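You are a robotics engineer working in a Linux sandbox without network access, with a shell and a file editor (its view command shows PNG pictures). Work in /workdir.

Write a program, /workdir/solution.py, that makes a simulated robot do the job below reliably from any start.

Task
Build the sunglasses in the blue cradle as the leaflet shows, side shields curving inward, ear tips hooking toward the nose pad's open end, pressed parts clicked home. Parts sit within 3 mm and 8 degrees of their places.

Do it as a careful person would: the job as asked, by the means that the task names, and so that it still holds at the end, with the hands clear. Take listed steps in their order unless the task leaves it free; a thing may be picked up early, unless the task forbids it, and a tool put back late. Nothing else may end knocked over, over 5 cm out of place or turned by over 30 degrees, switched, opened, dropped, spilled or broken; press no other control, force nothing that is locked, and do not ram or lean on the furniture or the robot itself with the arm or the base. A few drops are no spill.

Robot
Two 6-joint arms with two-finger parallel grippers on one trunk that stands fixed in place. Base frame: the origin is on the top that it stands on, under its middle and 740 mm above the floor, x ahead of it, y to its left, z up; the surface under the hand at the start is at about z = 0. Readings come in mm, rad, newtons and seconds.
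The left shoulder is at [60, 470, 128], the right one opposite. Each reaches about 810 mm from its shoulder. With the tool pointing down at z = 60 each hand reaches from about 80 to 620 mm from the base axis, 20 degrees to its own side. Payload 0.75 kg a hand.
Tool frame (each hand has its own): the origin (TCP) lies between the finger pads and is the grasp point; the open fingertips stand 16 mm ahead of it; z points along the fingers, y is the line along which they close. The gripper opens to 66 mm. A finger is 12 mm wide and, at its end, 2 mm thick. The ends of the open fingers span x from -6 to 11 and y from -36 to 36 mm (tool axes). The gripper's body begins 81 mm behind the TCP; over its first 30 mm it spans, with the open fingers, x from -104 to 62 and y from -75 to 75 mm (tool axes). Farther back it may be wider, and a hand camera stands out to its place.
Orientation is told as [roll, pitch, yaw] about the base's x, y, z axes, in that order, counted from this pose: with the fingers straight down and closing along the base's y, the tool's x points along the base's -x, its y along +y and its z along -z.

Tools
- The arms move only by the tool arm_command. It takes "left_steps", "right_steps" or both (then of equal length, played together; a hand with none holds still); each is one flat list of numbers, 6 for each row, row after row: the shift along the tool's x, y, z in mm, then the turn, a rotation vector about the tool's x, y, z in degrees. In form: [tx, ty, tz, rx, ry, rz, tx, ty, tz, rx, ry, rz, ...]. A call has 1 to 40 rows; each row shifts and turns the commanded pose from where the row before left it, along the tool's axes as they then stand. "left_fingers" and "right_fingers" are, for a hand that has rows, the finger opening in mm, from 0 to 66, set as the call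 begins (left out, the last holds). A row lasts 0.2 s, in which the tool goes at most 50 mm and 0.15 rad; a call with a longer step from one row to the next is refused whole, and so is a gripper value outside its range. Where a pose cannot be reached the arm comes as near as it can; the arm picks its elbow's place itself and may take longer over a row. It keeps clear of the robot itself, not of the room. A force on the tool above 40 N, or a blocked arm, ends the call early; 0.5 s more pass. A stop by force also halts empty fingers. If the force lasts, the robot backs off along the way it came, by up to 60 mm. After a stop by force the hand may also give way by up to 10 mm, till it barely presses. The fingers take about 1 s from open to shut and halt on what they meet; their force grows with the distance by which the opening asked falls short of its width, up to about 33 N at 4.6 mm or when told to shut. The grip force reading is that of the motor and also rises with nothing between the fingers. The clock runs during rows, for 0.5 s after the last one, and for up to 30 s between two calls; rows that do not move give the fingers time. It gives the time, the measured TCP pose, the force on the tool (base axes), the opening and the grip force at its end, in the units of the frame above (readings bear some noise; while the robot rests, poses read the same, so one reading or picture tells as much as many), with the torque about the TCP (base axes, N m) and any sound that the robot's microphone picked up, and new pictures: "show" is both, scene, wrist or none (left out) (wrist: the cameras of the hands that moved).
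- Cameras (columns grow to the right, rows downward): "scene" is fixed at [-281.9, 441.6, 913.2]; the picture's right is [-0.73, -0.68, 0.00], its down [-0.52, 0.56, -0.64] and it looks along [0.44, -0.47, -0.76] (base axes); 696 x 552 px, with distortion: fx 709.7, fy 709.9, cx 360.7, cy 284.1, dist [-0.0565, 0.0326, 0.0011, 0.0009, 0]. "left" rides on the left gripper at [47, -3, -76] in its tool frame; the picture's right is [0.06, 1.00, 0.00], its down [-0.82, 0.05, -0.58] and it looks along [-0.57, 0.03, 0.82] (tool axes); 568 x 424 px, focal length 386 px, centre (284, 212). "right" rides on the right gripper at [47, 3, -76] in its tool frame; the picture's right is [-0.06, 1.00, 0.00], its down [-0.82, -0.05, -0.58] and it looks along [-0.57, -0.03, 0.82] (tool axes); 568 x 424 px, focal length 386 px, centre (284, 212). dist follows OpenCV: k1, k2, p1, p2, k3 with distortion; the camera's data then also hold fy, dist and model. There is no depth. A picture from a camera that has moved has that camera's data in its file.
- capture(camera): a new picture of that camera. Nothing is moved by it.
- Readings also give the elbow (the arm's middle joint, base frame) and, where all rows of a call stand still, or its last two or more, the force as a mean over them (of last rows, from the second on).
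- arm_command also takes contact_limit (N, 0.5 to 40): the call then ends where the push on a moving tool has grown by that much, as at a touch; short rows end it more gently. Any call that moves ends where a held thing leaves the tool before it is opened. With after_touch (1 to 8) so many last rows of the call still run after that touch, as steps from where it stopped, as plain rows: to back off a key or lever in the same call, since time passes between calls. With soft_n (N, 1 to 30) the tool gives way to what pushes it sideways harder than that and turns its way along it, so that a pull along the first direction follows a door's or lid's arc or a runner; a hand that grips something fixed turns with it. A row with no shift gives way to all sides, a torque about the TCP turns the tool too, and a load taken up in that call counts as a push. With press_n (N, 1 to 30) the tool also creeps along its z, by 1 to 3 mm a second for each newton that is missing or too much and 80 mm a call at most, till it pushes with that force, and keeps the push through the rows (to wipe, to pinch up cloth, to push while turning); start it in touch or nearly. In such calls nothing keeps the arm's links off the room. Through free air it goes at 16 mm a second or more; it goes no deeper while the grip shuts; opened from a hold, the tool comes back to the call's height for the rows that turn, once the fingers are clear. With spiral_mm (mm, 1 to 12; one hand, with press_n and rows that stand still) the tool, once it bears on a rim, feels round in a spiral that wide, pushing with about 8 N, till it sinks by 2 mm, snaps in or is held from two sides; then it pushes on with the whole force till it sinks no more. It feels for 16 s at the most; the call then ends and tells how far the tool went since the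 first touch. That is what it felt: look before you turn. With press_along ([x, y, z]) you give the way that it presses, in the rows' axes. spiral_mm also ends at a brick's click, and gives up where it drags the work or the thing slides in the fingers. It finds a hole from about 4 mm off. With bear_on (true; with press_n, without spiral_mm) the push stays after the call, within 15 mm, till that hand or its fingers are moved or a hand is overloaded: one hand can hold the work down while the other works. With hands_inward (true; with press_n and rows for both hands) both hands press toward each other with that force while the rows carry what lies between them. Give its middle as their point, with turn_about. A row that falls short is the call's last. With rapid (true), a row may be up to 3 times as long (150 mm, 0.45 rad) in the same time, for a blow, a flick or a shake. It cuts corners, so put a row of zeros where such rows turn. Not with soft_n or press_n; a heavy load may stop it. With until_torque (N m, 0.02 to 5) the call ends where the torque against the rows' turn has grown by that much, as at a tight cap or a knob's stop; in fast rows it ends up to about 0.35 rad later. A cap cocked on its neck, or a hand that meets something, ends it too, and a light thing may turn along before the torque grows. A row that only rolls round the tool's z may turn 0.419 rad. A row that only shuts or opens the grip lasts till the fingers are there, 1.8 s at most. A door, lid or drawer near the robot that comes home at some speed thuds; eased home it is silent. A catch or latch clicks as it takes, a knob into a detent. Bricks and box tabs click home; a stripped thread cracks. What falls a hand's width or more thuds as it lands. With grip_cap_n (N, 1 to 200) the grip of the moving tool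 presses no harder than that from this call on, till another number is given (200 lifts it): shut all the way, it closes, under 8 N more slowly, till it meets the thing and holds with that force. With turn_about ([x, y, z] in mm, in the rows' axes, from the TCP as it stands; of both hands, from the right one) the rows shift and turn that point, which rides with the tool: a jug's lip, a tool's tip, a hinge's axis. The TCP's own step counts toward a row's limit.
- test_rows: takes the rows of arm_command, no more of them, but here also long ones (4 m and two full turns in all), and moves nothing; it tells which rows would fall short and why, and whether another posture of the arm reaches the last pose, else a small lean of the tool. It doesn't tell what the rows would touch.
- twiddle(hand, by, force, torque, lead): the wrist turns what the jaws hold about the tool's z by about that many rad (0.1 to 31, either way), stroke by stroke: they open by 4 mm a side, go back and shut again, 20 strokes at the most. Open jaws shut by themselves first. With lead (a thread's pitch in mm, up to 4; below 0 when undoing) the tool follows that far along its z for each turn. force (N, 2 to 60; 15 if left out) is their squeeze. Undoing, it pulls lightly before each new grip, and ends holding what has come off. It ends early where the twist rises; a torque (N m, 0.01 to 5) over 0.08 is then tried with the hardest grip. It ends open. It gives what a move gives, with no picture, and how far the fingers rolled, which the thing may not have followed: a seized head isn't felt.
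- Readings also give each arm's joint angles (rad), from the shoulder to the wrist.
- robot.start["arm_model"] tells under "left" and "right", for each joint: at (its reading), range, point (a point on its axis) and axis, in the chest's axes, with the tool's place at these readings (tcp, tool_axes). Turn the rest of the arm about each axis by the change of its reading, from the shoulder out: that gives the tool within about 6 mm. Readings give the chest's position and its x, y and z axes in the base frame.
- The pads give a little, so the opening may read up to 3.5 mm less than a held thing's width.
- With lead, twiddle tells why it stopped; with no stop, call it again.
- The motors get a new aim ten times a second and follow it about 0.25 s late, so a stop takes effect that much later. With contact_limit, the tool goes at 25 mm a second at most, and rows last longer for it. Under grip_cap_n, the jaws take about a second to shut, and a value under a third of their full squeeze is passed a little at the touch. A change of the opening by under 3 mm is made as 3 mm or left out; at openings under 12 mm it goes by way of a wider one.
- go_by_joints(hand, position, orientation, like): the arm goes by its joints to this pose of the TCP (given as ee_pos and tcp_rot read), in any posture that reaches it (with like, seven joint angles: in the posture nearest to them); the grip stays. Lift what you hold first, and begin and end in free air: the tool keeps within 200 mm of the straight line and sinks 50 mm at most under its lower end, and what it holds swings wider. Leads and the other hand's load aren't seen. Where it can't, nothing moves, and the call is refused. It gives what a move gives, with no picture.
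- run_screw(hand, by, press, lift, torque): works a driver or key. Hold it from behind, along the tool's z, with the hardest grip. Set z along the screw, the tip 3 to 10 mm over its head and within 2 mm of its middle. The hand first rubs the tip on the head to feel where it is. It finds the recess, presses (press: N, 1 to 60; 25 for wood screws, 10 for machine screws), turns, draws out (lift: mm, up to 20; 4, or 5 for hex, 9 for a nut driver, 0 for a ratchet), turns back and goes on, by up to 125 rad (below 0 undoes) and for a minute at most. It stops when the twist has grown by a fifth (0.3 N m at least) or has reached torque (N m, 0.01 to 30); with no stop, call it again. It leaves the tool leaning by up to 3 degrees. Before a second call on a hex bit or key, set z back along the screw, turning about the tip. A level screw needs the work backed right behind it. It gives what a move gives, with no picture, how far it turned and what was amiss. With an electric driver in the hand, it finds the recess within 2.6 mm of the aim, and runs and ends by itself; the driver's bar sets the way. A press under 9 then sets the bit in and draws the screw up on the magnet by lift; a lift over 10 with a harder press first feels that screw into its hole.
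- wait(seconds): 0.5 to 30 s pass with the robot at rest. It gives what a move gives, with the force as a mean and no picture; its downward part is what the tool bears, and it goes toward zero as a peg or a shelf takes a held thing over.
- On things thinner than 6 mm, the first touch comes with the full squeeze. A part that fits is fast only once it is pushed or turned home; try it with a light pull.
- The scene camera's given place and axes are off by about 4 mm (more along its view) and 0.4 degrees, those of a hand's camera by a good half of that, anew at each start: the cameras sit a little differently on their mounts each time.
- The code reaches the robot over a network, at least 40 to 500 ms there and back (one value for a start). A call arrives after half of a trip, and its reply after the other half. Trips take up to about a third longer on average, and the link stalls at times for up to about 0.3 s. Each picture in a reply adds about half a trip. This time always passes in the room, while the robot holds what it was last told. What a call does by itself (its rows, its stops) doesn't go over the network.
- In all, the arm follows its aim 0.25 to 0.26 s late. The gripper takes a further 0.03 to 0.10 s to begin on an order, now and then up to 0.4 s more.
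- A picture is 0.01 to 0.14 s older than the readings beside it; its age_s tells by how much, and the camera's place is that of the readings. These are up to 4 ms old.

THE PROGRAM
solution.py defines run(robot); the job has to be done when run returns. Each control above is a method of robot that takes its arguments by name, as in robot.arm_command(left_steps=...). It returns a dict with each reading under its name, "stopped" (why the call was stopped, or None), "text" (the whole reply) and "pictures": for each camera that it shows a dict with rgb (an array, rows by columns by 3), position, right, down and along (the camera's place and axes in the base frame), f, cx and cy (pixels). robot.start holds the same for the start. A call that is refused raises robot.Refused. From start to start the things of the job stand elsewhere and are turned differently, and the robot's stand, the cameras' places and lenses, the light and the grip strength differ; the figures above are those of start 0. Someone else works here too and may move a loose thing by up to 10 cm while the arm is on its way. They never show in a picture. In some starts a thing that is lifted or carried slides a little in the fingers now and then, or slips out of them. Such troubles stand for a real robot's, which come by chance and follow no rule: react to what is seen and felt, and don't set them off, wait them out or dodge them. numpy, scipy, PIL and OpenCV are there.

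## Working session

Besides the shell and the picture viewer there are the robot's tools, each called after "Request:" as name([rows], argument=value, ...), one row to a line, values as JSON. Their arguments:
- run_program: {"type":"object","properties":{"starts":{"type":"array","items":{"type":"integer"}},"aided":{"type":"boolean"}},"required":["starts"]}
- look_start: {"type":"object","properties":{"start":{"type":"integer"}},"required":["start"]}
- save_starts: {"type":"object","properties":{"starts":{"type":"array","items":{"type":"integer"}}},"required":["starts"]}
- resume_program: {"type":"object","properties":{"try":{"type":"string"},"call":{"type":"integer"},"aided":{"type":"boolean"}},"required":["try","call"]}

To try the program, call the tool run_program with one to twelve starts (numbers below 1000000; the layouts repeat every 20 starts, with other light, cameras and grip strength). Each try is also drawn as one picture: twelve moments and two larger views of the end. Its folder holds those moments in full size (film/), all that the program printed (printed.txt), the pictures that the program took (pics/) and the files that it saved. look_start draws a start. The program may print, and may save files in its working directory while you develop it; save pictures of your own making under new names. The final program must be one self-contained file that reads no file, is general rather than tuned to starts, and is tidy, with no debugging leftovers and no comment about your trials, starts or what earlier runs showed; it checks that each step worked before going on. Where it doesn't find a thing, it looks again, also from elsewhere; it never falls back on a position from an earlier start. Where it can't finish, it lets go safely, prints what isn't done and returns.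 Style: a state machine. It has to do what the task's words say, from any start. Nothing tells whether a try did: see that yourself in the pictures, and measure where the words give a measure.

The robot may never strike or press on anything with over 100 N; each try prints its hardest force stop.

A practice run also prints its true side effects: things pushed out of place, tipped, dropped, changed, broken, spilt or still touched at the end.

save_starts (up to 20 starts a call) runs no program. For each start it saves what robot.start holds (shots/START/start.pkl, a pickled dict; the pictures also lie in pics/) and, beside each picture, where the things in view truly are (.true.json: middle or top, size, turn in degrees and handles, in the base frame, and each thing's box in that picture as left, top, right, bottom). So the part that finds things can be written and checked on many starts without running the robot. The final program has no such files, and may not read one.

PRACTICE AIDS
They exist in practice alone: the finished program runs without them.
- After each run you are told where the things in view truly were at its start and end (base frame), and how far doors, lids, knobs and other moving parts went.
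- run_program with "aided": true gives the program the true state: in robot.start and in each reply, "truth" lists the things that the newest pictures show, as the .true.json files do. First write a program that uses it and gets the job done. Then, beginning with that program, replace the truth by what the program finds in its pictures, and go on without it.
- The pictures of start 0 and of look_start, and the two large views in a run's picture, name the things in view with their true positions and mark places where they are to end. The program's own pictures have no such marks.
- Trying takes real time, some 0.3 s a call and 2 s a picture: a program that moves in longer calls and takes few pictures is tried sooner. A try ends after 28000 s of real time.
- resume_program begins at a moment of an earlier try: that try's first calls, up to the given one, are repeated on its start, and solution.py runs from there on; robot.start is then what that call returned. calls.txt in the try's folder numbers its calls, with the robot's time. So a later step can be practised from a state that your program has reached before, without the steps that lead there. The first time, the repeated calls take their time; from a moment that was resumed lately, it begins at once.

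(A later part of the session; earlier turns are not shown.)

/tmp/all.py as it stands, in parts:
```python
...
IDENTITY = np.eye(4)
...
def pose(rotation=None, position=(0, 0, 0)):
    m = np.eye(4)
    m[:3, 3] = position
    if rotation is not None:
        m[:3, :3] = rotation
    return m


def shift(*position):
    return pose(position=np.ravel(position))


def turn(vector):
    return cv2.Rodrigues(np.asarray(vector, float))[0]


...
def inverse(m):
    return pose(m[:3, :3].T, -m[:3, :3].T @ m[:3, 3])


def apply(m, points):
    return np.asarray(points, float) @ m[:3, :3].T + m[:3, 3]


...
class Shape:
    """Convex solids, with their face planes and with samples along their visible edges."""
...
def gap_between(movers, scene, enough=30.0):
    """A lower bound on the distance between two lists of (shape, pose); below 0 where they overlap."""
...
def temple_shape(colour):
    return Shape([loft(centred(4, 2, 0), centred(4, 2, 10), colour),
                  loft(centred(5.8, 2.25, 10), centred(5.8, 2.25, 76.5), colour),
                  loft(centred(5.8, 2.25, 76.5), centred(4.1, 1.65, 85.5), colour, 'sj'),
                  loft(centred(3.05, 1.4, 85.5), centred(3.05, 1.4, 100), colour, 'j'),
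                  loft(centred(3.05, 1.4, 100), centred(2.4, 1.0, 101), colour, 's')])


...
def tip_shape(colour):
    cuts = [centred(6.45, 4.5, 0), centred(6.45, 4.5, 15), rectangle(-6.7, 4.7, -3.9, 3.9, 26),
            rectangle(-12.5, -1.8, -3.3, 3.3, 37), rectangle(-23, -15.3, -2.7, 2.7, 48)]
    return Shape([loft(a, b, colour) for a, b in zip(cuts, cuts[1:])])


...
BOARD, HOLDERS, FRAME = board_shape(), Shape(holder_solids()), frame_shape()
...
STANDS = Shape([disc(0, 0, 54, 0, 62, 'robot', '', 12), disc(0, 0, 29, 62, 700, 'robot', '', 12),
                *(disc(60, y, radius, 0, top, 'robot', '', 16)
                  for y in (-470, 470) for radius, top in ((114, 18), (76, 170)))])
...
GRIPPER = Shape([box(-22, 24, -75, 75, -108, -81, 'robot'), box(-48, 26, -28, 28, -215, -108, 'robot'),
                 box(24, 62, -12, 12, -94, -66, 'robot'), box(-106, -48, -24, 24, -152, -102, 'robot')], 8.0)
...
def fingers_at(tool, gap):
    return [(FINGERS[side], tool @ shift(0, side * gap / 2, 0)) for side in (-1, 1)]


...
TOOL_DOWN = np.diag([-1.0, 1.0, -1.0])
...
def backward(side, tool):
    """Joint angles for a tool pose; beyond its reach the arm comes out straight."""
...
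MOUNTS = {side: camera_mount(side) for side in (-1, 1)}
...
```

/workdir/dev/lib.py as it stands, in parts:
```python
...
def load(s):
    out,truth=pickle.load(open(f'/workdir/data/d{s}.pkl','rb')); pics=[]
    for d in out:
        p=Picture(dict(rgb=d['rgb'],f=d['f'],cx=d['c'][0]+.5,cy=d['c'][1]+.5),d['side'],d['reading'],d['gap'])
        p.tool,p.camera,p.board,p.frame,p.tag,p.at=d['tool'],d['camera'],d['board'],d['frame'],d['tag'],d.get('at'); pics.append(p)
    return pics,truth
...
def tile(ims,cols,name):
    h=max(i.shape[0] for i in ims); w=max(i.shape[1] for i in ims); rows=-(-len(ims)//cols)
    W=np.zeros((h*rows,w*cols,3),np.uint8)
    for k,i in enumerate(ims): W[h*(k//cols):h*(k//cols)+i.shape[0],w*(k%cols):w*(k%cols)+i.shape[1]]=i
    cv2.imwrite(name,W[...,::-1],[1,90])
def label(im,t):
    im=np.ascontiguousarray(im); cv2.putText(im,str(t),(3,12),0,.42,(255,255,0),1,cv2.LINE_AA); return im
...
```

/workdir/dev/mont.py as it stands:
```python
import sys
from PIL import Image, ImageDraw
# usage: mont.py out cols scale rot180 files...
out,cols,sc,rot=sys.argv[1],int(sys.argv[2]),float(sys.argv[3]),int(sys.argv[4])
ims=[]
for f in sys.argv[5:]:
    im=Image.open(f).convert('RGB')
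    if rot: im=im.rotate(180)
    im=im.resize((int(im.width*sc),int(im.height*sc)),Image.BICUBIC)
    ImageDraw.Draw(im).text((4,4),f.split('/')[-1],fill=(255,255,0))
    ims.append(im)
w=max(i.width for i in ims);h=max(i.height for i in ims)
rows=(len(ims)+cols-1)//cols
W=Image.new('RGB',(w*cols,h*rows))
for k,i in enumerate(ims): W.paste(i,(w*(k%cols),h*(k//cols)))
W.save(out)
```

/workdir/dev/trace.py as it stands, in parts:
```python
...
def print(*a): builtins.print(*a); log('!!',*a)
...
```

```bash
cd /workdir && ls runs/032_start31/film; python3 - <<'E'
exec(open('/workdir/dev/lib.py').read())
d=pickle.load(open('runs/032_start31/t059_1.pkl','rb'))
F=[m for k,m in d['others'] if k=='FRAME'][0]
tool=d['camera']@inverse(MOUNTS[-1]); print(inverse(F)@tool); print(inverse(F)@d['result'])
shapes=dict(BOARD=BOARD,FRAME=FRAME,STANDS=STANDS,red=temple_shape('red'),blue=temple_shape('blue'),green=tip_shape('green'))
for dz in (0,-5,-18):
  t=shift(0,0,dz)@tool
  for k,m in d['others']:
    if k in shapes:
        print(dz,k,[round(gap_between([(Shape([s]),t)],[(shapes[k],m)],40),1) for s in GRIPPER.solids],[round(gap_between([f],[(shapes[k],m)],40),1) for f in fingers_at(t,d['gap'])])
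E
python3 dev/mont.py /tmp/m.jpg 2 0.8 0 runs/032_start31/o058_1black.jpg runs/032_start31/o059_1black.jpg; grep -v hardest runs/032_start31/log.txt | grep -A32 'pic 65 R' | cut -c1-200
```

```text
00_0s.png
01_39s.png
02_83s.png
03_122s.png
04_169s.png
05_233s.png
06_292s.png
07_404s.png
08_561s.png
09_691s.png
10_808s.png
11_910s.png
[[  -0.11   -0.99   -0.01   -4.72]
 [  -0.93    0.11   -0.34 -131.61]
 [   0.34   -0.02   -0.94   57.23]
 [   0.      0.      0.      1.  ]]
[[  -0.11    0.99   -0.     -6.68]
 [  -0.99   -0.11    0.01 -139.1 ]
 [   0.01    0.      1.      8.69]
 [   0.      0.      0.      1.  ]]
0 BOARD [40, 40, 40, 40] [np.float64(13.9), np.float64(32.9)]
0 FRAME [40, 40, 40, 40] [40, 40]
0 STANDS [40, 40, 40, 40] [40, 40]
0 red [40, 40, 40, 40] [40, 40]
0 blue [np.float64(17.1), np.float64(25.1), 40, np.float64(19.1)] [np.float64(20.5), np.float64(24.3)]
0 green [40, 40, 40, 40] [40, 40]
-5 BOARD [40, 40, 40, 40] [np.float64(11.4), np.float64(27.9)]
-5 FRAME [40, 40, 40, 40] [40, 40]
-5 STANDS [40, 40, 40, 40] [40, 40]
-5 red [40, 40, 40, 40] [40, 40]
-5 blue [np.float64(15.4), np.float64(20.4), 40, np.float64(14.4)] [np.float64(20.5), np.float64(24.3)]
-5 green [40, 40, 40, 40] [40, 40]
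-18 BOARD [40, 40, 40, 40] [np.float64(5.1), np.float64(14.9)]
-18 FRAME [40, 40, 40, 40] [40, 40]
-18 STANDS [40, 40, 40, 40] [40, 40]
-18 red [40, 40, 40, 40] [40, 40]
-18 blue [np.float64(10.9), np.float64(8.2), 40, np.float64(12.1)] [np.float64(20.5), np.float64(24.3)]
-18 green [40, 40, 40, 40] [40, 40]
 pic 65 R True [(0, 0.94, 120)] board [191.66 -29.04] -0.0 frame [0.35 -0.12 -0.4 ]
 track black moved [-0.2 -0.03 -0.06] [0.46 0.64 0.19] at [-7.62 -139.18 8.85] out 0.97/0.97 filled 1.00
 lower left 12.4 err [-0.43 -1.36] rot [-0.34 0.95 0.03] n 4 F [0.1 -3.2 8.2] gap 27.9
 steps -0.3,-0.5,-13.8/6 -0.5,-2.0,-12.4/13 -0.4,-2.0,-11.9/15 -0.4,-1.4,-12.4/8
!! right shield: the fingers met something on the way down
== recover [right shield] t=675 call=513 cpu=40 wall=15:00:48
 rise 40 n 6 worst [1.01 2.11] gap 27.9
== choose [right shield] t=681 call=519 cpu=40 wall=15:00:56
 travel right to [260. -400. 230.] err [0.8 -0. 2.4]
 plan right pinch [0. 1. 0.] 11.1 tilt 20>20 cost 5.1 
== pick [right shield] t=685 call=520 cpu=40 wall=15:01:00
 grip 27.1 -> 27.9
 travel right to [183. -159. 101.] err [1.4 3.3 6.1]
 lower left 0.1 err [0.21 -0.1 ] rot [0.75 -0.24 -0.06] n 0 F [-3.6 -9.8 0.2] gap 27.9
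 pic 66 R True [(0, 0.86, 230)] board [191.67 -29.11] -0.0 frame [0.37 -0.11 -0.38]
 track black moved [0.3 0.14 0.03] [-0.23 -0.72 -0.1 ] at [-7.25 -139.08 8.84] out 0.94/0.94 filled 1.00
 lower left 2.3 err [0.15 0.48] rot [-0.46 -0.1 -0.05] n 4 F [0.6 1.4 4.8] gap 27.9
 pic 67 R True [(0, 0.95, 121)] board [191.64 -29.05] 0.0 frame [0.37 -0.13 -0.35]
 track black moved [-0.4 -0.11 0.07] [0.11 0.89 0.02] at [-7.88 -139.16 8.96] out 0.97/0.97 filled 1.00
 lower left -0.5 err [-0.46 0.78] rot [0.08 0.13 0.22] n 8 F [-1.8 -7.3 10.4] gap 27.9
 grip 0 -> 10.1
== lift [right shield] t=706 call=537 cpu=41 wall=15:01:30
 pic 68 R True [(0, 0.91, 76)] board [191.7 -28.93] -0.0 frame [0.37 -0.11 -0.34]
 track black moved [0.27 0.07 0.12] [-0.75 -1.46 0.68] at [-6.21 -139.9 8.31] out 0.85/0.88 filled 1.00
 rise 60 n 7 worst [0.37 1.47] gap 9.9
 pic 69 R True [(0, 0.9, 161)] board [191.73 -29. ] -0.1 frame [0.31 0.76 -0.11]
 track black moved [-0.14 0.03 -0.43] [0.47 1.17 -0.74] at [-7.45 -139.46 68.66] out 0.97/0.99 filled 1.00
== carry [right shield] t=716 call=546 cpu=42 wall=15:01:49
 travel right to [188. -94. 195.] err [0.8 0.8 6.2]
== insert [right shield] t=723 call=548 cpu=42 wall=15:01:57
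 lower left 2.9 err [0.09 0.27] rot [0.29 -0.11 -0.16] n 1 F [-0.3 5.2 4.7] gap 9.9
 pic 70 R True [(0, 0.95, 333)] board [191.68 -29.11] -0.1 frame [0.16 0.79 0.02]
 track black moved [-0.04 -0.06 -0.12] [-0.63 0.03 -0.87] at [3.59 -66.04 139.03] out 0.94/0.97 filled 1.00
```

View /tmp/m.jpg

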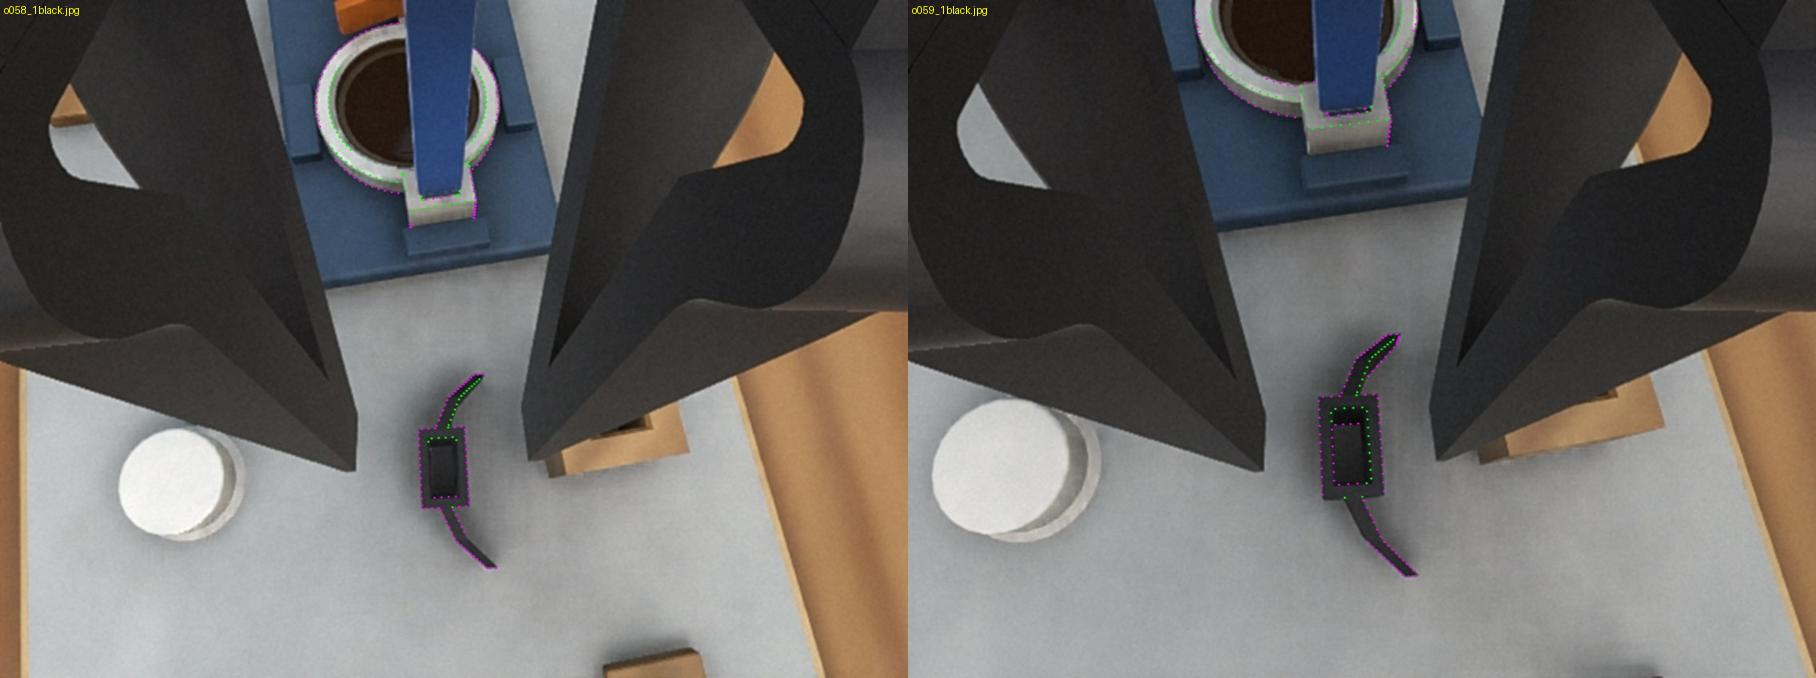

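```bash
cd /workdir && python3 - <<'E'
exec(open('/workdir/dev/lib.py').read())
ims=[]
for n,side in ((1,'right'),(1,'left'),(5,'right'),(16,'right'),(11,'left'),(0,'right'),(15,'right'),(17,'left')):
    s=pickle.load(open(f'shots/{n}/start.pkl','rb')); c=s['pictures']['scene']
    R=np.c_[c['right'],c['down'],c['along']]
    r,p,y=s[side+'_tcp_rot']; T=pose(turn(y*Z)@turn(p*Y)@turn(r*X)@TOOL_DOWN,s[side+'_ee_pos'])
    K=np.array([[c['f'],0,c['cx']],[0,c.get('fy',c['f']),c['cy']],[0,0,1]])
    def pr(P): return cv2.projectPoints((apply(T,P)-c['position'])@R,np.zeros(3),np.zeros(3),K,np.array(c.get('dist',[0]*5),float))[0].reshape(-1,2)
    m=pr(np.array([[-20,0,-90.]]))[0]; z=3; M=np.array([[z,0,240-m[0]*z],[0,z,260-m[1]*z]])
    im=cv2.warpAffine((255*(c['rgb']/255.)**.55).astype(np.uint8),M,(480,520),flags=cv2.INTER_CUBIC)
    for q in pr(GRIPPER.points)*z+M[:,2]: cv2.circle(im,tuple(int(v) for v in q),1,(255,0,255),-1)
    for q in pr(np.array([[-38,0,-87.],[3.4,33,15.7],[3.4,-33,15.7]]))*z+M[:,2]: cv2.circle(im,tuple(int(v) for v in q),3,(0,255,0),-1)
    ims.append(label(im,f'{n} {side}'))
tile(ims,4,'/tmp/m.jpg')
E
```

```text
(no output)
```

View /tmp/m.jpg

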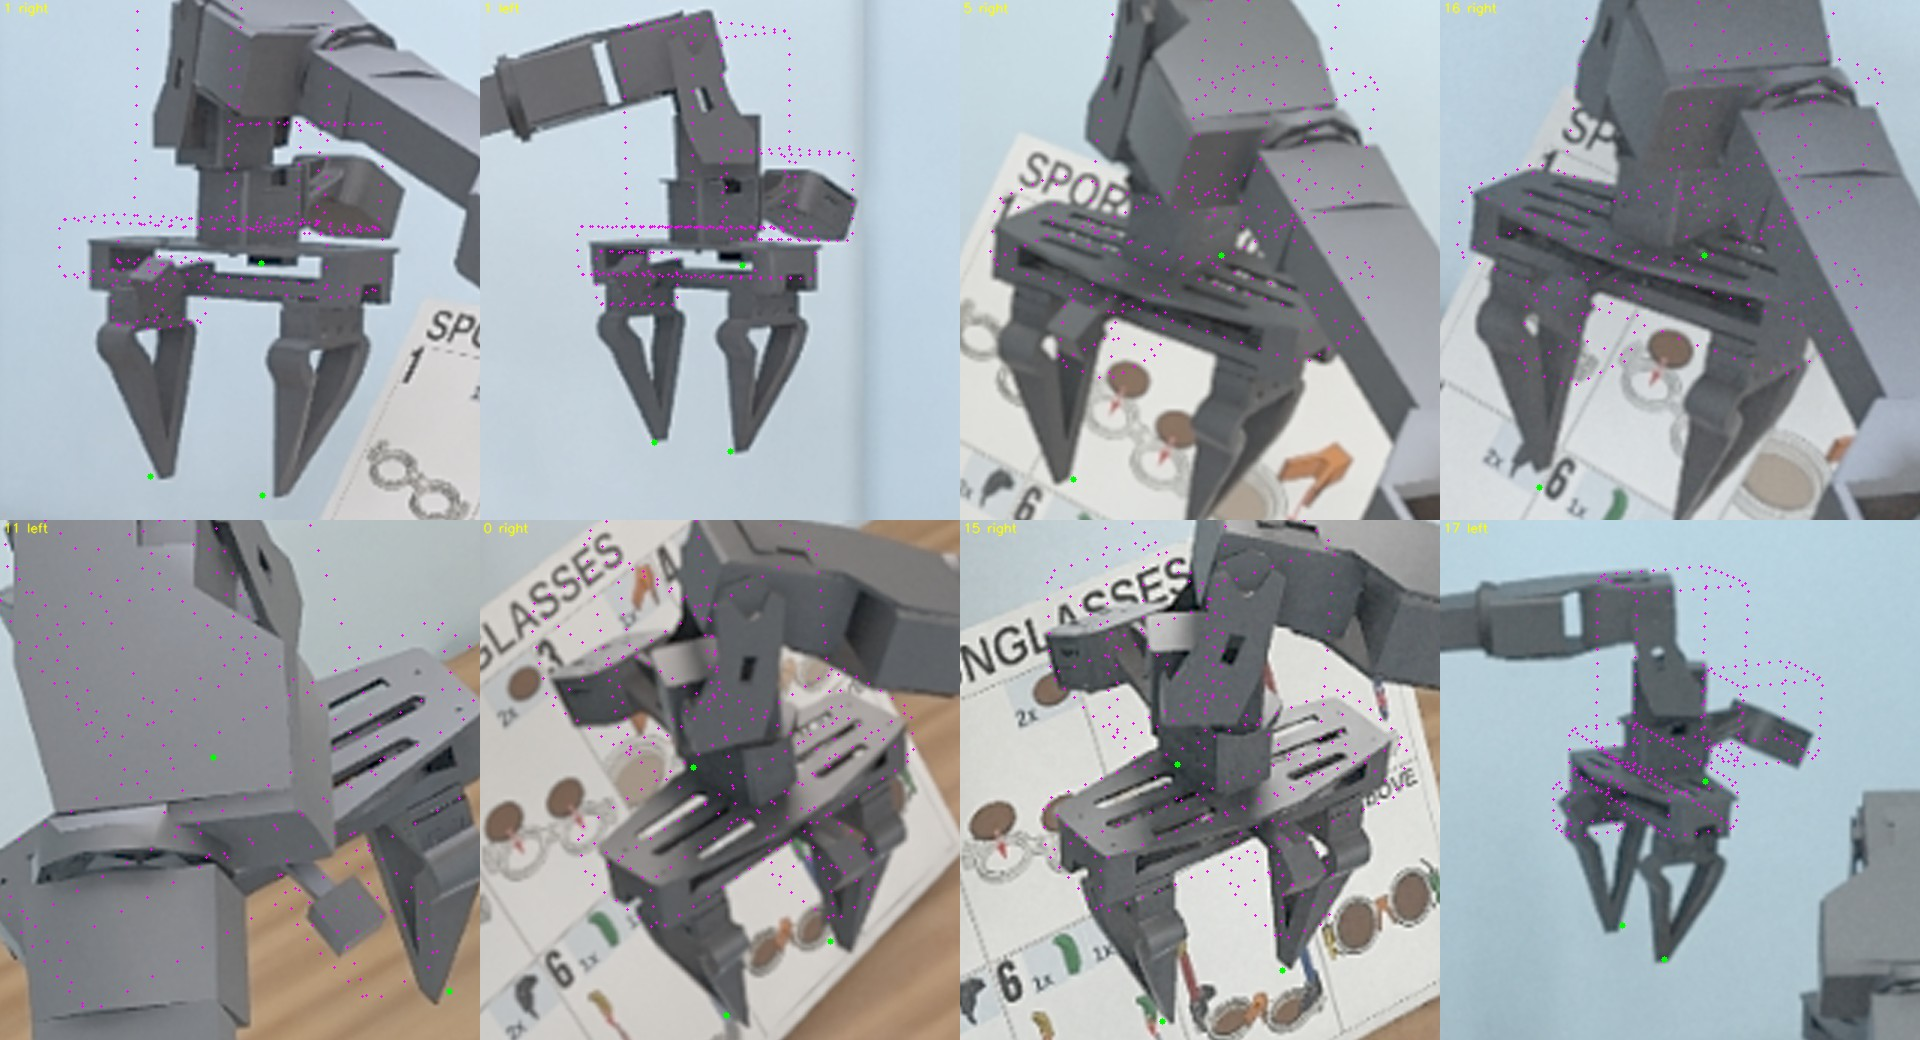

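```bash
cd /workdir && python3 - <<'E'
exec(open('/workdir/dev/lib.py').read())
import json
s=pickle.load(open('shots/7/start.pkl','rb'))
print([(j['range']) for j in s['arm_model']['left']['joints']] if 'joints' in s['arm_model']['left'] else s['arm_model']['left'])
for n in (32,34,36,37):
  try: d=pickle.load(open(f'runs/032_start27/t0{n}_1.pkl','rb'))
  except Exception as e: continue
  tool=d['camera']@inverse(MOUNTS[1])
  for dz in (0,-16):
    t=shift(0,0,dz)@tool; q=backward(1,t); print(n,dz,t[:3,3],t[:3,0],t[:3,2],q,[round(gap_between([(Shape([s]),t)],[(STANDS,IDENTITY)],80),1) for s in GRIPPER.solids])
E
grep -v hardest runs/032_start27/log.txt | grep -A22 't=307' | cut -c1-200; grep -h 'out of reach' runs/03[12]*/log.txt | sort | uniq -c
```

```text
{'at': [0.32411, -0.38554, 0.0, 1.83783, -0.00157, 1.6996, 0.32254], 'range': [[-3.05433, 3.05433], [-1.81514, 1.22173], [0.0, 0.0], [0.03491, 3.10669], [-3.05433, 3.05433], [-1.8326, 2.19911], [-3.05433, 3.05433]], 'point': [[60.0, 470.0, -48.0], [60.0, 470.0, 0.0], [60.0, 470.0, 0.0], [5.4, 488.4, 300.4], [193.6, 425.1, 324.1], [287.8, 393.5, 335.9], [286.8, 394.0, 231.1]], 'axis': [[0.0, 0.0, -1.0], [0.3184, 0.9479, 0.0], [0.0, 0.0, 0.0], [0.3184, 0.9479, 0.0], [-0.9413, 0.3162, -0.1182], [0.3183, 0.948, 0.0015], [0.0094, -0.0047, 0.9999]], 'slides': [False, False, False, False, False, False, False], 'tcp': [286.0, 394.4, 136.1], 'tool_axes': [[-1.0, 0.0005, 0.0086], [0.0005, 1.0, 0.0047], [-0.0086, 0.0047, -1.0]]}
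32 0 [ 44.08 295.45  31.85] [ 0.9  -0.22  0.38] [ 0.39  0.   -0.92] [-2.07 -0.22  2.6   0.42  1.    1.02] [np.float64(31.5), 80, 80, np.float64(76.8)]
32 -16 [ 44.08 295.45  15.85] [ 0.9  -0.22  0.38] [ 0.39  0.   -0.92] [-2.07 -0.16  2.62  0.45  0.93  0.98] [np.float64(31.5), 80, np.float64(73.5), np.float64(62.1)]
34 0 [ 44.21 296.17  30.97] [ 0.89 -0.22  0.4 ] [ 0.41 -0.   -0.91] [-2.08 -0.21  2.61  0.44  1.    1.  ] [np.float64(30.5), np.float64(79.9), 80, np.float64(73.9)]
34 -16 [ 44.21 296.17  14.97] [ 0.89 -0.22  0.4 ] [ 0.41 -0.   -0.91] [-2.08 -0.15  2.63  0.46  0.93  0.96] [np.float64(30.5), np.float64(79.9), np.float64(72.3), np.float64(59.2)]
36 0 [ 45.65 295.04  31.66] [ 0.95 -0.21  0.23] [ 0.24  0.03 -0.97] [-1.9  -0.28  2.61  0.27  0.94  1.28] [np.float64(31.1), 80, 80, 80]
36 -16 [ 45.65 295.04  15.66] [ 0.95 -0.21  0.23] [ 0.24  0.03 -0.97] [-1.9  -0.22  2.64  0.29  0.86  1.25] [np.float64(31.1), 80, np.float64(72.5), 80]
37 0 [ 46.74 297.26  13.44] [ 0.95 -0.21  0.23] [ 0.24  0.03 -0.97] [-1.9  -0.22  2.65  0.29  0.85  1.23] [np.float64(28.9), np.float64(78.0), np.float64(70.2), np.float64(79.0)]
37 -16 [ 46.74 297.26  -2.56] [ 0.95 -0.21  0.23] [ 0.24  0.03 -0.97] [-1.9  -0.15  2.67  0.32  0.77  1.2 ] [np.float64(28.9), np.float64(77.3), np.float64(54.2), np.float64(63.5)]
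== choose [nose pad] t=307 call=210 cpu=22 wall=14:53:07
 anchor lag [-1.83 1.59 -8.06 0.63 -1.24 -0.57]
 anchored True [-1.34 -0.08 -7.18 0.64 -1.17 -0.34]
 travel left to [260. 400. 230.] err [1.9 0. 3.7]
 plan left pinch [0. 1. 0.] 12.1 tilt 15>10 cost 4.3 
== pick [nose pad] t=315 call=211 cpu=22 wall=14:53:13
 grip 23.1 -> 23.1
 travel left to [46. 290. 71.] err [-1.3 -2.3 2.2]
 lower left 0.2 err [0.47 -0.32] rot [-0.37 -0.07 0.12] n 0 F [0.8 -1.6 5.7] gap 23.1
 pic 35 L True [(0, 0.97, 32)] board [190.32 70.6 ] 0.6 frame [-0.18 -0.48 0.65]
 track orange moved [-0.05 0. -0.24] [-0.08 0.93 0.03] at [-129.44 227.26 1.27] out 0.46/0.47 filled 1.00
 lower left 1.3 err [-0.47 0.27] rot [-0.1 0.11 0.46] n 3 F [-1. -0.5 5.8] gap 23.1
 pic 36 L True [(0, 0.96, 28)] board [190.31 70.54] 0.6 frame [-0.18 -0.48 0.65]
 track orange moved [-0.08 0.01 0.39] [0.09 -0.32 -0.46] at [-129.46 227.33 1.63] out 0.59/0.72 filled 1.00
 lower left -0.3 err [-0.74 -0.27] rot [0.1 -0.22 -0.17] n 5 F [0.1 -1. 4.9] gap 23.1
 grip 0 -> 10.1
== lift [nose pad] t=334 call=224 cpu=23 wall=14:53:33
 pic 37 L True [(0, 0.92, 26)] board [190.3 70.56] 0.6 frame [-0.18 -0.48 0.65]
 track orange moved [0.47 -0.29 0.44] [-1.07 -3.28 -0.19] at [-128.31 227.58 1.78] out 0.87/0.88 filled 1.00
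 rise 30 n 4 worst [0.76 0.67] gap 10.1
 pic 38 L True [(0, 1.0, 29)] board [190.49 70.41] 0.6 frame [-0.18 -0.48 0.65]
 track orange moved [-0.01 0.02 0. ] [-0.25 -0.3 -0.11] at [-128.01 227.8 32.15] out 0.93/0.95 filled 1.00
== carry [nose pad] t=340 call=230 cpu=24 wall=14:53:47
     25 !! left shield: a move ended early: out of reach
      2 !! nose pad: a move ended early: out of reach
```

```bash
cd /workdir && grep -v hardest runs/032_start28/log.txt | awk '/== pick \[nose pad\]/{c++} c>=2' | cut -c1-220 | head -90
```

```text
== pick [nose pad] t=470 call=220 cpu=60 wall=14:55:39
 grip 28.1 -> 27.9
 travel left to [135. 164. 91.] err [-0.5 -3.4 4.3]
 lower left -0.0 err [0.37 0.39] rot [-0.68 0.32 0.2 ] n 0 F [-1.3 -0.8 3.8] gap 27.9
 pic 44 L True [(0, 0.92, 148)] board [203.13 -32.1 ] 0.5 frame [-0.11 0.14 0.49]
 track orange moved [0.23 -0.13 -0.1 ] [0.2 0.19 0.24] at [-48.28 188.22 33.3 ] out 0.96/0.96 filled 0.99
 lower left 2.2 err [-0.74 -0.14] rot [-0. 0.42 -0.32] n 3 F [-1.5 -0.4 3.7] gap 27.9
 pic 45 L True [(0, 0.86, 81)] board [203.1 -32.07] 0.5 frame [-0.12 0.14 0.49]
 track orange moved [0.06 -0.06 0.08] [-0.02 0.03 -0.05] at [-48.21 188.15 33.37] out 1.00/1.00 filled 1.00
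 lower left 0.5 err [0.57 0.42] rot [-0.01 0.41 0.06] n 5 F [-2.3 -0.4 3.2] gap 27.9
 grip 0 -> 9.9
== lift [nose pad] t=496 call=234 cpu=61 wall=14:56:04
 pic 46 L True [(0, 0.96, 26)] board [203.1 -32.11] 0.5 frame [-0.12 0.14 0.49]
 track orange moved [0.16 -0.06 -0.18] [0.24 -0.01 0.65] at [-48.18 188.46 33.17] out 0.71/0.78 filled 1.00
 track orange moved [0.31 -0.13 -0.53] [0.46 0.06 0.88] at [-48.01 188.38 32.8 ] out 0.74/0.77 filled 1.00
 rise 30 n 4 worst [1. 1.] gap 9.9
 pic 47 L True [(0, 0.88, 104)] board [202.81 -31.89] 0.5 frame [-0.12 0.14 0.49]
 track orange moved [-0.17 0.05 -2.21] [-0.31 -0.05 -0.45] at [-48.49 187.02 59.44] out 0.76/0.83 filled 1.00
== carry [nose pad] t=504 call=240 cpu=62 wall=14:56:21
 travel left to [217. -31. 88.] err [0.3 -2.9 10. ]
== insert [nose pad] t=513 call=242 cpu=62 wall=14:56:34
 lower left 1.3 err [0.11 0.89] rot [-0.27 -0.15 -0.49] n 2 F [2.7 -5.1 2.8] gap 9.9
 pic 48 L True [(0, 0.91, 254)] board [202.88 -31.85] 0.5 frame [-0.29 0.45 0.44]
 track orange moved [-1.69 0.3 0.95] [1.06 2.45 -1.65] at [7.47 -1.2 47.04] out 0.58/0.67 filled 0.99
 track orange moved [-4.37 0.21 -0.21] [1.23 4.04 -1.72] at [4.62 -1.23 45.65] out 0.67/0.78 filled 0.99
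 lower left -6.2 err [0.02 -1.14] rot [-1.45 -0.92 -0.47] n 1 F [12.2 -21.9 -1.7] gap 11.6
 pic 49 L True [(0, 0.87, 215)] board [202.76 -31.89] 0.5 frame [-0.18 0.53 0.48]
 track orange moved [-1.08 0.12 0.58] [1.1 -0.95 -1.06] at [8.74 0.97 28.39] out 0.49/0.57 filled 1.00
 track orange moved [-3.85 -0.19 -0.78] [0.4 0.22 -0.95] at [5.86 0.65 26.85] out 0.52/0.59 filled 1.00
 lower left -2.8 err [-1.23 -0.99] rot [-1.28 2.37 -0.96] n 0 F [8.5 -15.9 -2.5] gap 12.2
 steps 
 lower left -1.0 err [-0.26 0.12] rot [-0.03 3.24 -2.69] n 18 F [-3.8 13.8 5.8] gap 12.2
 steps -1.2,-0.9,-4.0/-0 -1.5,-0.1,-3.7/-0 -1.6,0.1,-2.0/2 -1.6,0.2,-2.0/2 -1.6,0.3,-1.9/4 -1.5,0.2,-1.9/4 -1.5,0.2,-1.8/6 -1.4,0.2,-1.6/5 -1.4,0.2,-1.5/7 -1.4,0.1,-1.5/7 -1.4,0.0,-1.4/8 -1.4,-0.1,-1.5/4 -1.4,-0.1,-1.3/1
 lower left -1.0 err [-0.26 0.12] rot [-0.03 3.24 -2.69] n 0 F [-3.8 13.8 5.8] gap 12.2
 grip 18.1 -> 18.4
 rise 40 n 6 worst [9.62 1.72] gap 17.0
== check [nose pad] t=550 call=272 cpu=64 wall=14:58:06
 pic 50 L True [(0, 0.84, 282)] board [202.94 -32.22] 0.4 frame [-0.57 0.06 0.37]
 track orange NONE moved [0. 0. 0.] [0. 0. 0.] at [7.5 -0. 24. ] out 0.09/0.11 filled 0.00
 travel left to [260. 400. 230.] err [0.5 -0.2 3.3]
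 grip 66 -> 66.0
 travel right to [101. -53. 257.] err [1.4 1.5 9.4]
 pic 51 R True [(0, 0.91, 661)] board [203.1 -32.03] 0.4 frame [-0.43 0.08 0.37]
 travel right to [245. -173. 231.] err [0.2 0.4 6.8]
 pic 52 R True [(0, 0.91, 690)] board [202.39 -31.63] 0.2 frame [-0.42 0.05 0.35]
 sightings orange []
 recognise orange [18, 24] 2 lead 0.04 None
!! nose pad: it is not in its place
== recover [nose pad] t=578 call=280 cpu=68 wall=14:58:50
== choose [nose pad] t=578 call=280 cpu=68 wall=14:58:50
== survey [nose pad] t=578 call=280 cpu=68 wall=14:58:50
 grip 66 -> 66.0
 travel right to [180. -52. 260.] err [-1.1 0.3 8.5]
 pic 53 R True [(0, 0.96, 650)] board [202.48 -31.52] 0.3 frame [-0.43 0.08 0.36]
 travel right to [169. -246. 260.] err [-0.5 -0.6 3.4]
 pic 54 R True [(0, 0.97, 318)] board [202.52 -31.15] 0.2 frame [-0.41 0.06 0.37]
 reply ['heard: thud']
 grip 66 -> 66.0
 travel left to [196. 97. 260.] err [-0.6 -0.7 7.7]
 pic 55 L True [(0, 0.96, 482)] board [202.3 -31.14] 0.2 frame [-0.37 0.06 0.36]
 travel left to [153. 280. 260.] err [-0. 0.8 3.3]
 pic 56 L True [(0, 1.0, 76)] board [202.26 -31.27] 0.3 frame [-0.37 0.06 0.36]
 grip 66 -> 66.0
 travel right to [206. -185. 251.] err [0.7 1.1 6.9]
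 pic 57 R True [(0, 0.93, 412)] board [202.34 -31.24] 0.3 frame [-0.38 0.06 0.35]
 travel right to [85. -108. 155.] err [-0.6 1.9 4.8]
 pic 58 R True [(0, 0.88, 449)] board [202.85 -31.04] 0.3 frame [-0.38 0.06 0.35]
 travel right to [260. -400. 230.] err [0.3 0.2 2.5]
 grip 66 -> 66.0
 travel left to [207. 163. 251.] err [-0.2 -1. 5.7]
 pic 59 L True [(0, 0.92, 347)] board [202.84 -31.02] 0.3 frame [-0.39 0.07 0.35]
 travel left to [79. 60. 155.] err [0.1 -2.5 7. ]
 pic 60 L True [(0, 0.92, 439)] board [202.82 -31.21] 0.3 frame [-0.38 0.04 0.34]
 travel left to [260. 400. 230.] err [1.7 -1. 2.9]
 leaflet [429.47 -113.97 0. 0. 0. 6. ]
== find [nose pad] t=629 call=299 cpu=70 wall=14:59:47
 sightings orange []
!! nose pad: it is not found
== recover [nose pad] t=629 call=299 cpu=71 wall=14:59:48
== choose [nose pad] t=629 call=299 cpu=71 wall=14:59:48
== survey [nose pad] t=629 call=299 cpu=71 wall=14:59:48
 grip 66 -> 66.0
 travel right to [161. -125. 260.] err [0.8 0.4 8.1]
 pic 61 R True [(0, 0.92, 455)] board [202.78 -31.17] 0.3 frame [-0.4 0.06 0.33]
 travel right to [175. -256. 260.] err [-1.2 -0.3 3.4]
 pic 62 R True [(0, 1.0, 295)] board [202.71 -31.04] 0.3 frame [-0.39 0.06 0.34]
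 grip 66 -> 66.0
 travel left to [162. 120. 260.] err [-0.6 0.8 7.2]
 pic 63 L True [(0, 0.89, 384)] board [202.66 -31.07] 0.3 frame [-0.39 0.04 0.34]
 travel left to [181. 276. 260.] err [-0.2 1.2 3.8]
```

```bash
cd /workdir && python3 - <<'E'
exec(open('/workdir/dev/lib.py').read())
import json
for n in (47,48,49):
    d=pickle.load(open(f'runs/032_start28/t0{n}_1.pkl','rb'))
    t=d['camera']@inverse(MOUNTS[1]); q=backward(1,t); print(n,t[:3,3],t[:3,0],t[:3,2],q)
fs=sorted(glob.glob('runs/032_start28/pics/*left.json')); 
for f in fs:
    c=json.load(open(f)); 
    R=np.c_[c['right'],c['down'],c['along']]; t=pose(R,c['position'])@inverse(MOUNTS[1])
    if 225<int(f.split('/')[-1][:3])<250 or 44<int(f.split('/')[-1][:3])<51: print(f,t[:3,3],backward(1,t))
E
sed -n 240,250p runs/032_start28/calls.txt; python3 dev/mont.py /tmp/m.jpg 3 0.55 0 runs/032_start28/o046_1orange.jpg runs/032_start28/o047_1orange.jpg runs/032_start28/o048_1orange.jpg runs/032_start28/o048_2orange.jpg runs/032_start28/o049_2orange.jpg runs/032_start28/o050_1orange.jpg
```

```text
47 [133.07 161.8   63.37] [ 0.56 -0.32  0.76] [ 0.67 -0.38 -0.65] [-1.82 -0.01  2.49  1.26  0.89  0.87]
48 [214.13 -34.81  65.55] [ 0.76  0.02 -0.65] [-0.65 -0.02 -0.76] [-1.05  0.94  0.76 -0.63  1.77  2.03]
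49 [213.83 -32.32  46.84] [ 0.78  0.04 -0.62] [-0.62 -0.04 -0.78] [-1.06  0.91  0.87 -0.6   1.67  2.06]
runs/032_start28/pics/046_left.json [219.84 252.36 144.83] [-0.93  0.11  1.81 -0.01  1.76 -0.28]
runs/032_start28/pics/049_left.json [ 41.53 207.38 132.96] [-1.57 -0.17  2.09 -0.1   1.36 -1.13]
runs/032_start28/pics/227_left.json [207.56 220.47  50.02] [-1.48 -0.11  2.58  1.15  0.75  1.01]
runs/032_start28/pics/232_left.json [126.83 169.22  53.68] [-0.86 -0.01  2.52 -1.27  0.86  2.27]
runs/032_start28/pics/249_left.json [ 94.1  182.2  141.79] [-1.39 -0.09  1.98 -0.09  1.4  -1.14]
240 501.5 s arm_command
241 502.9 s arm_command
242 504.0 s arm_command
243 511.9 s arm_command
244 513.0 s arm_command
245 514.0 s arm_command
246 515.2 s arm_command
247 516.2 s arm_command
248 518.4 s arm_command
249 519.4 s arm_command
250 521.5 s arm_command
```

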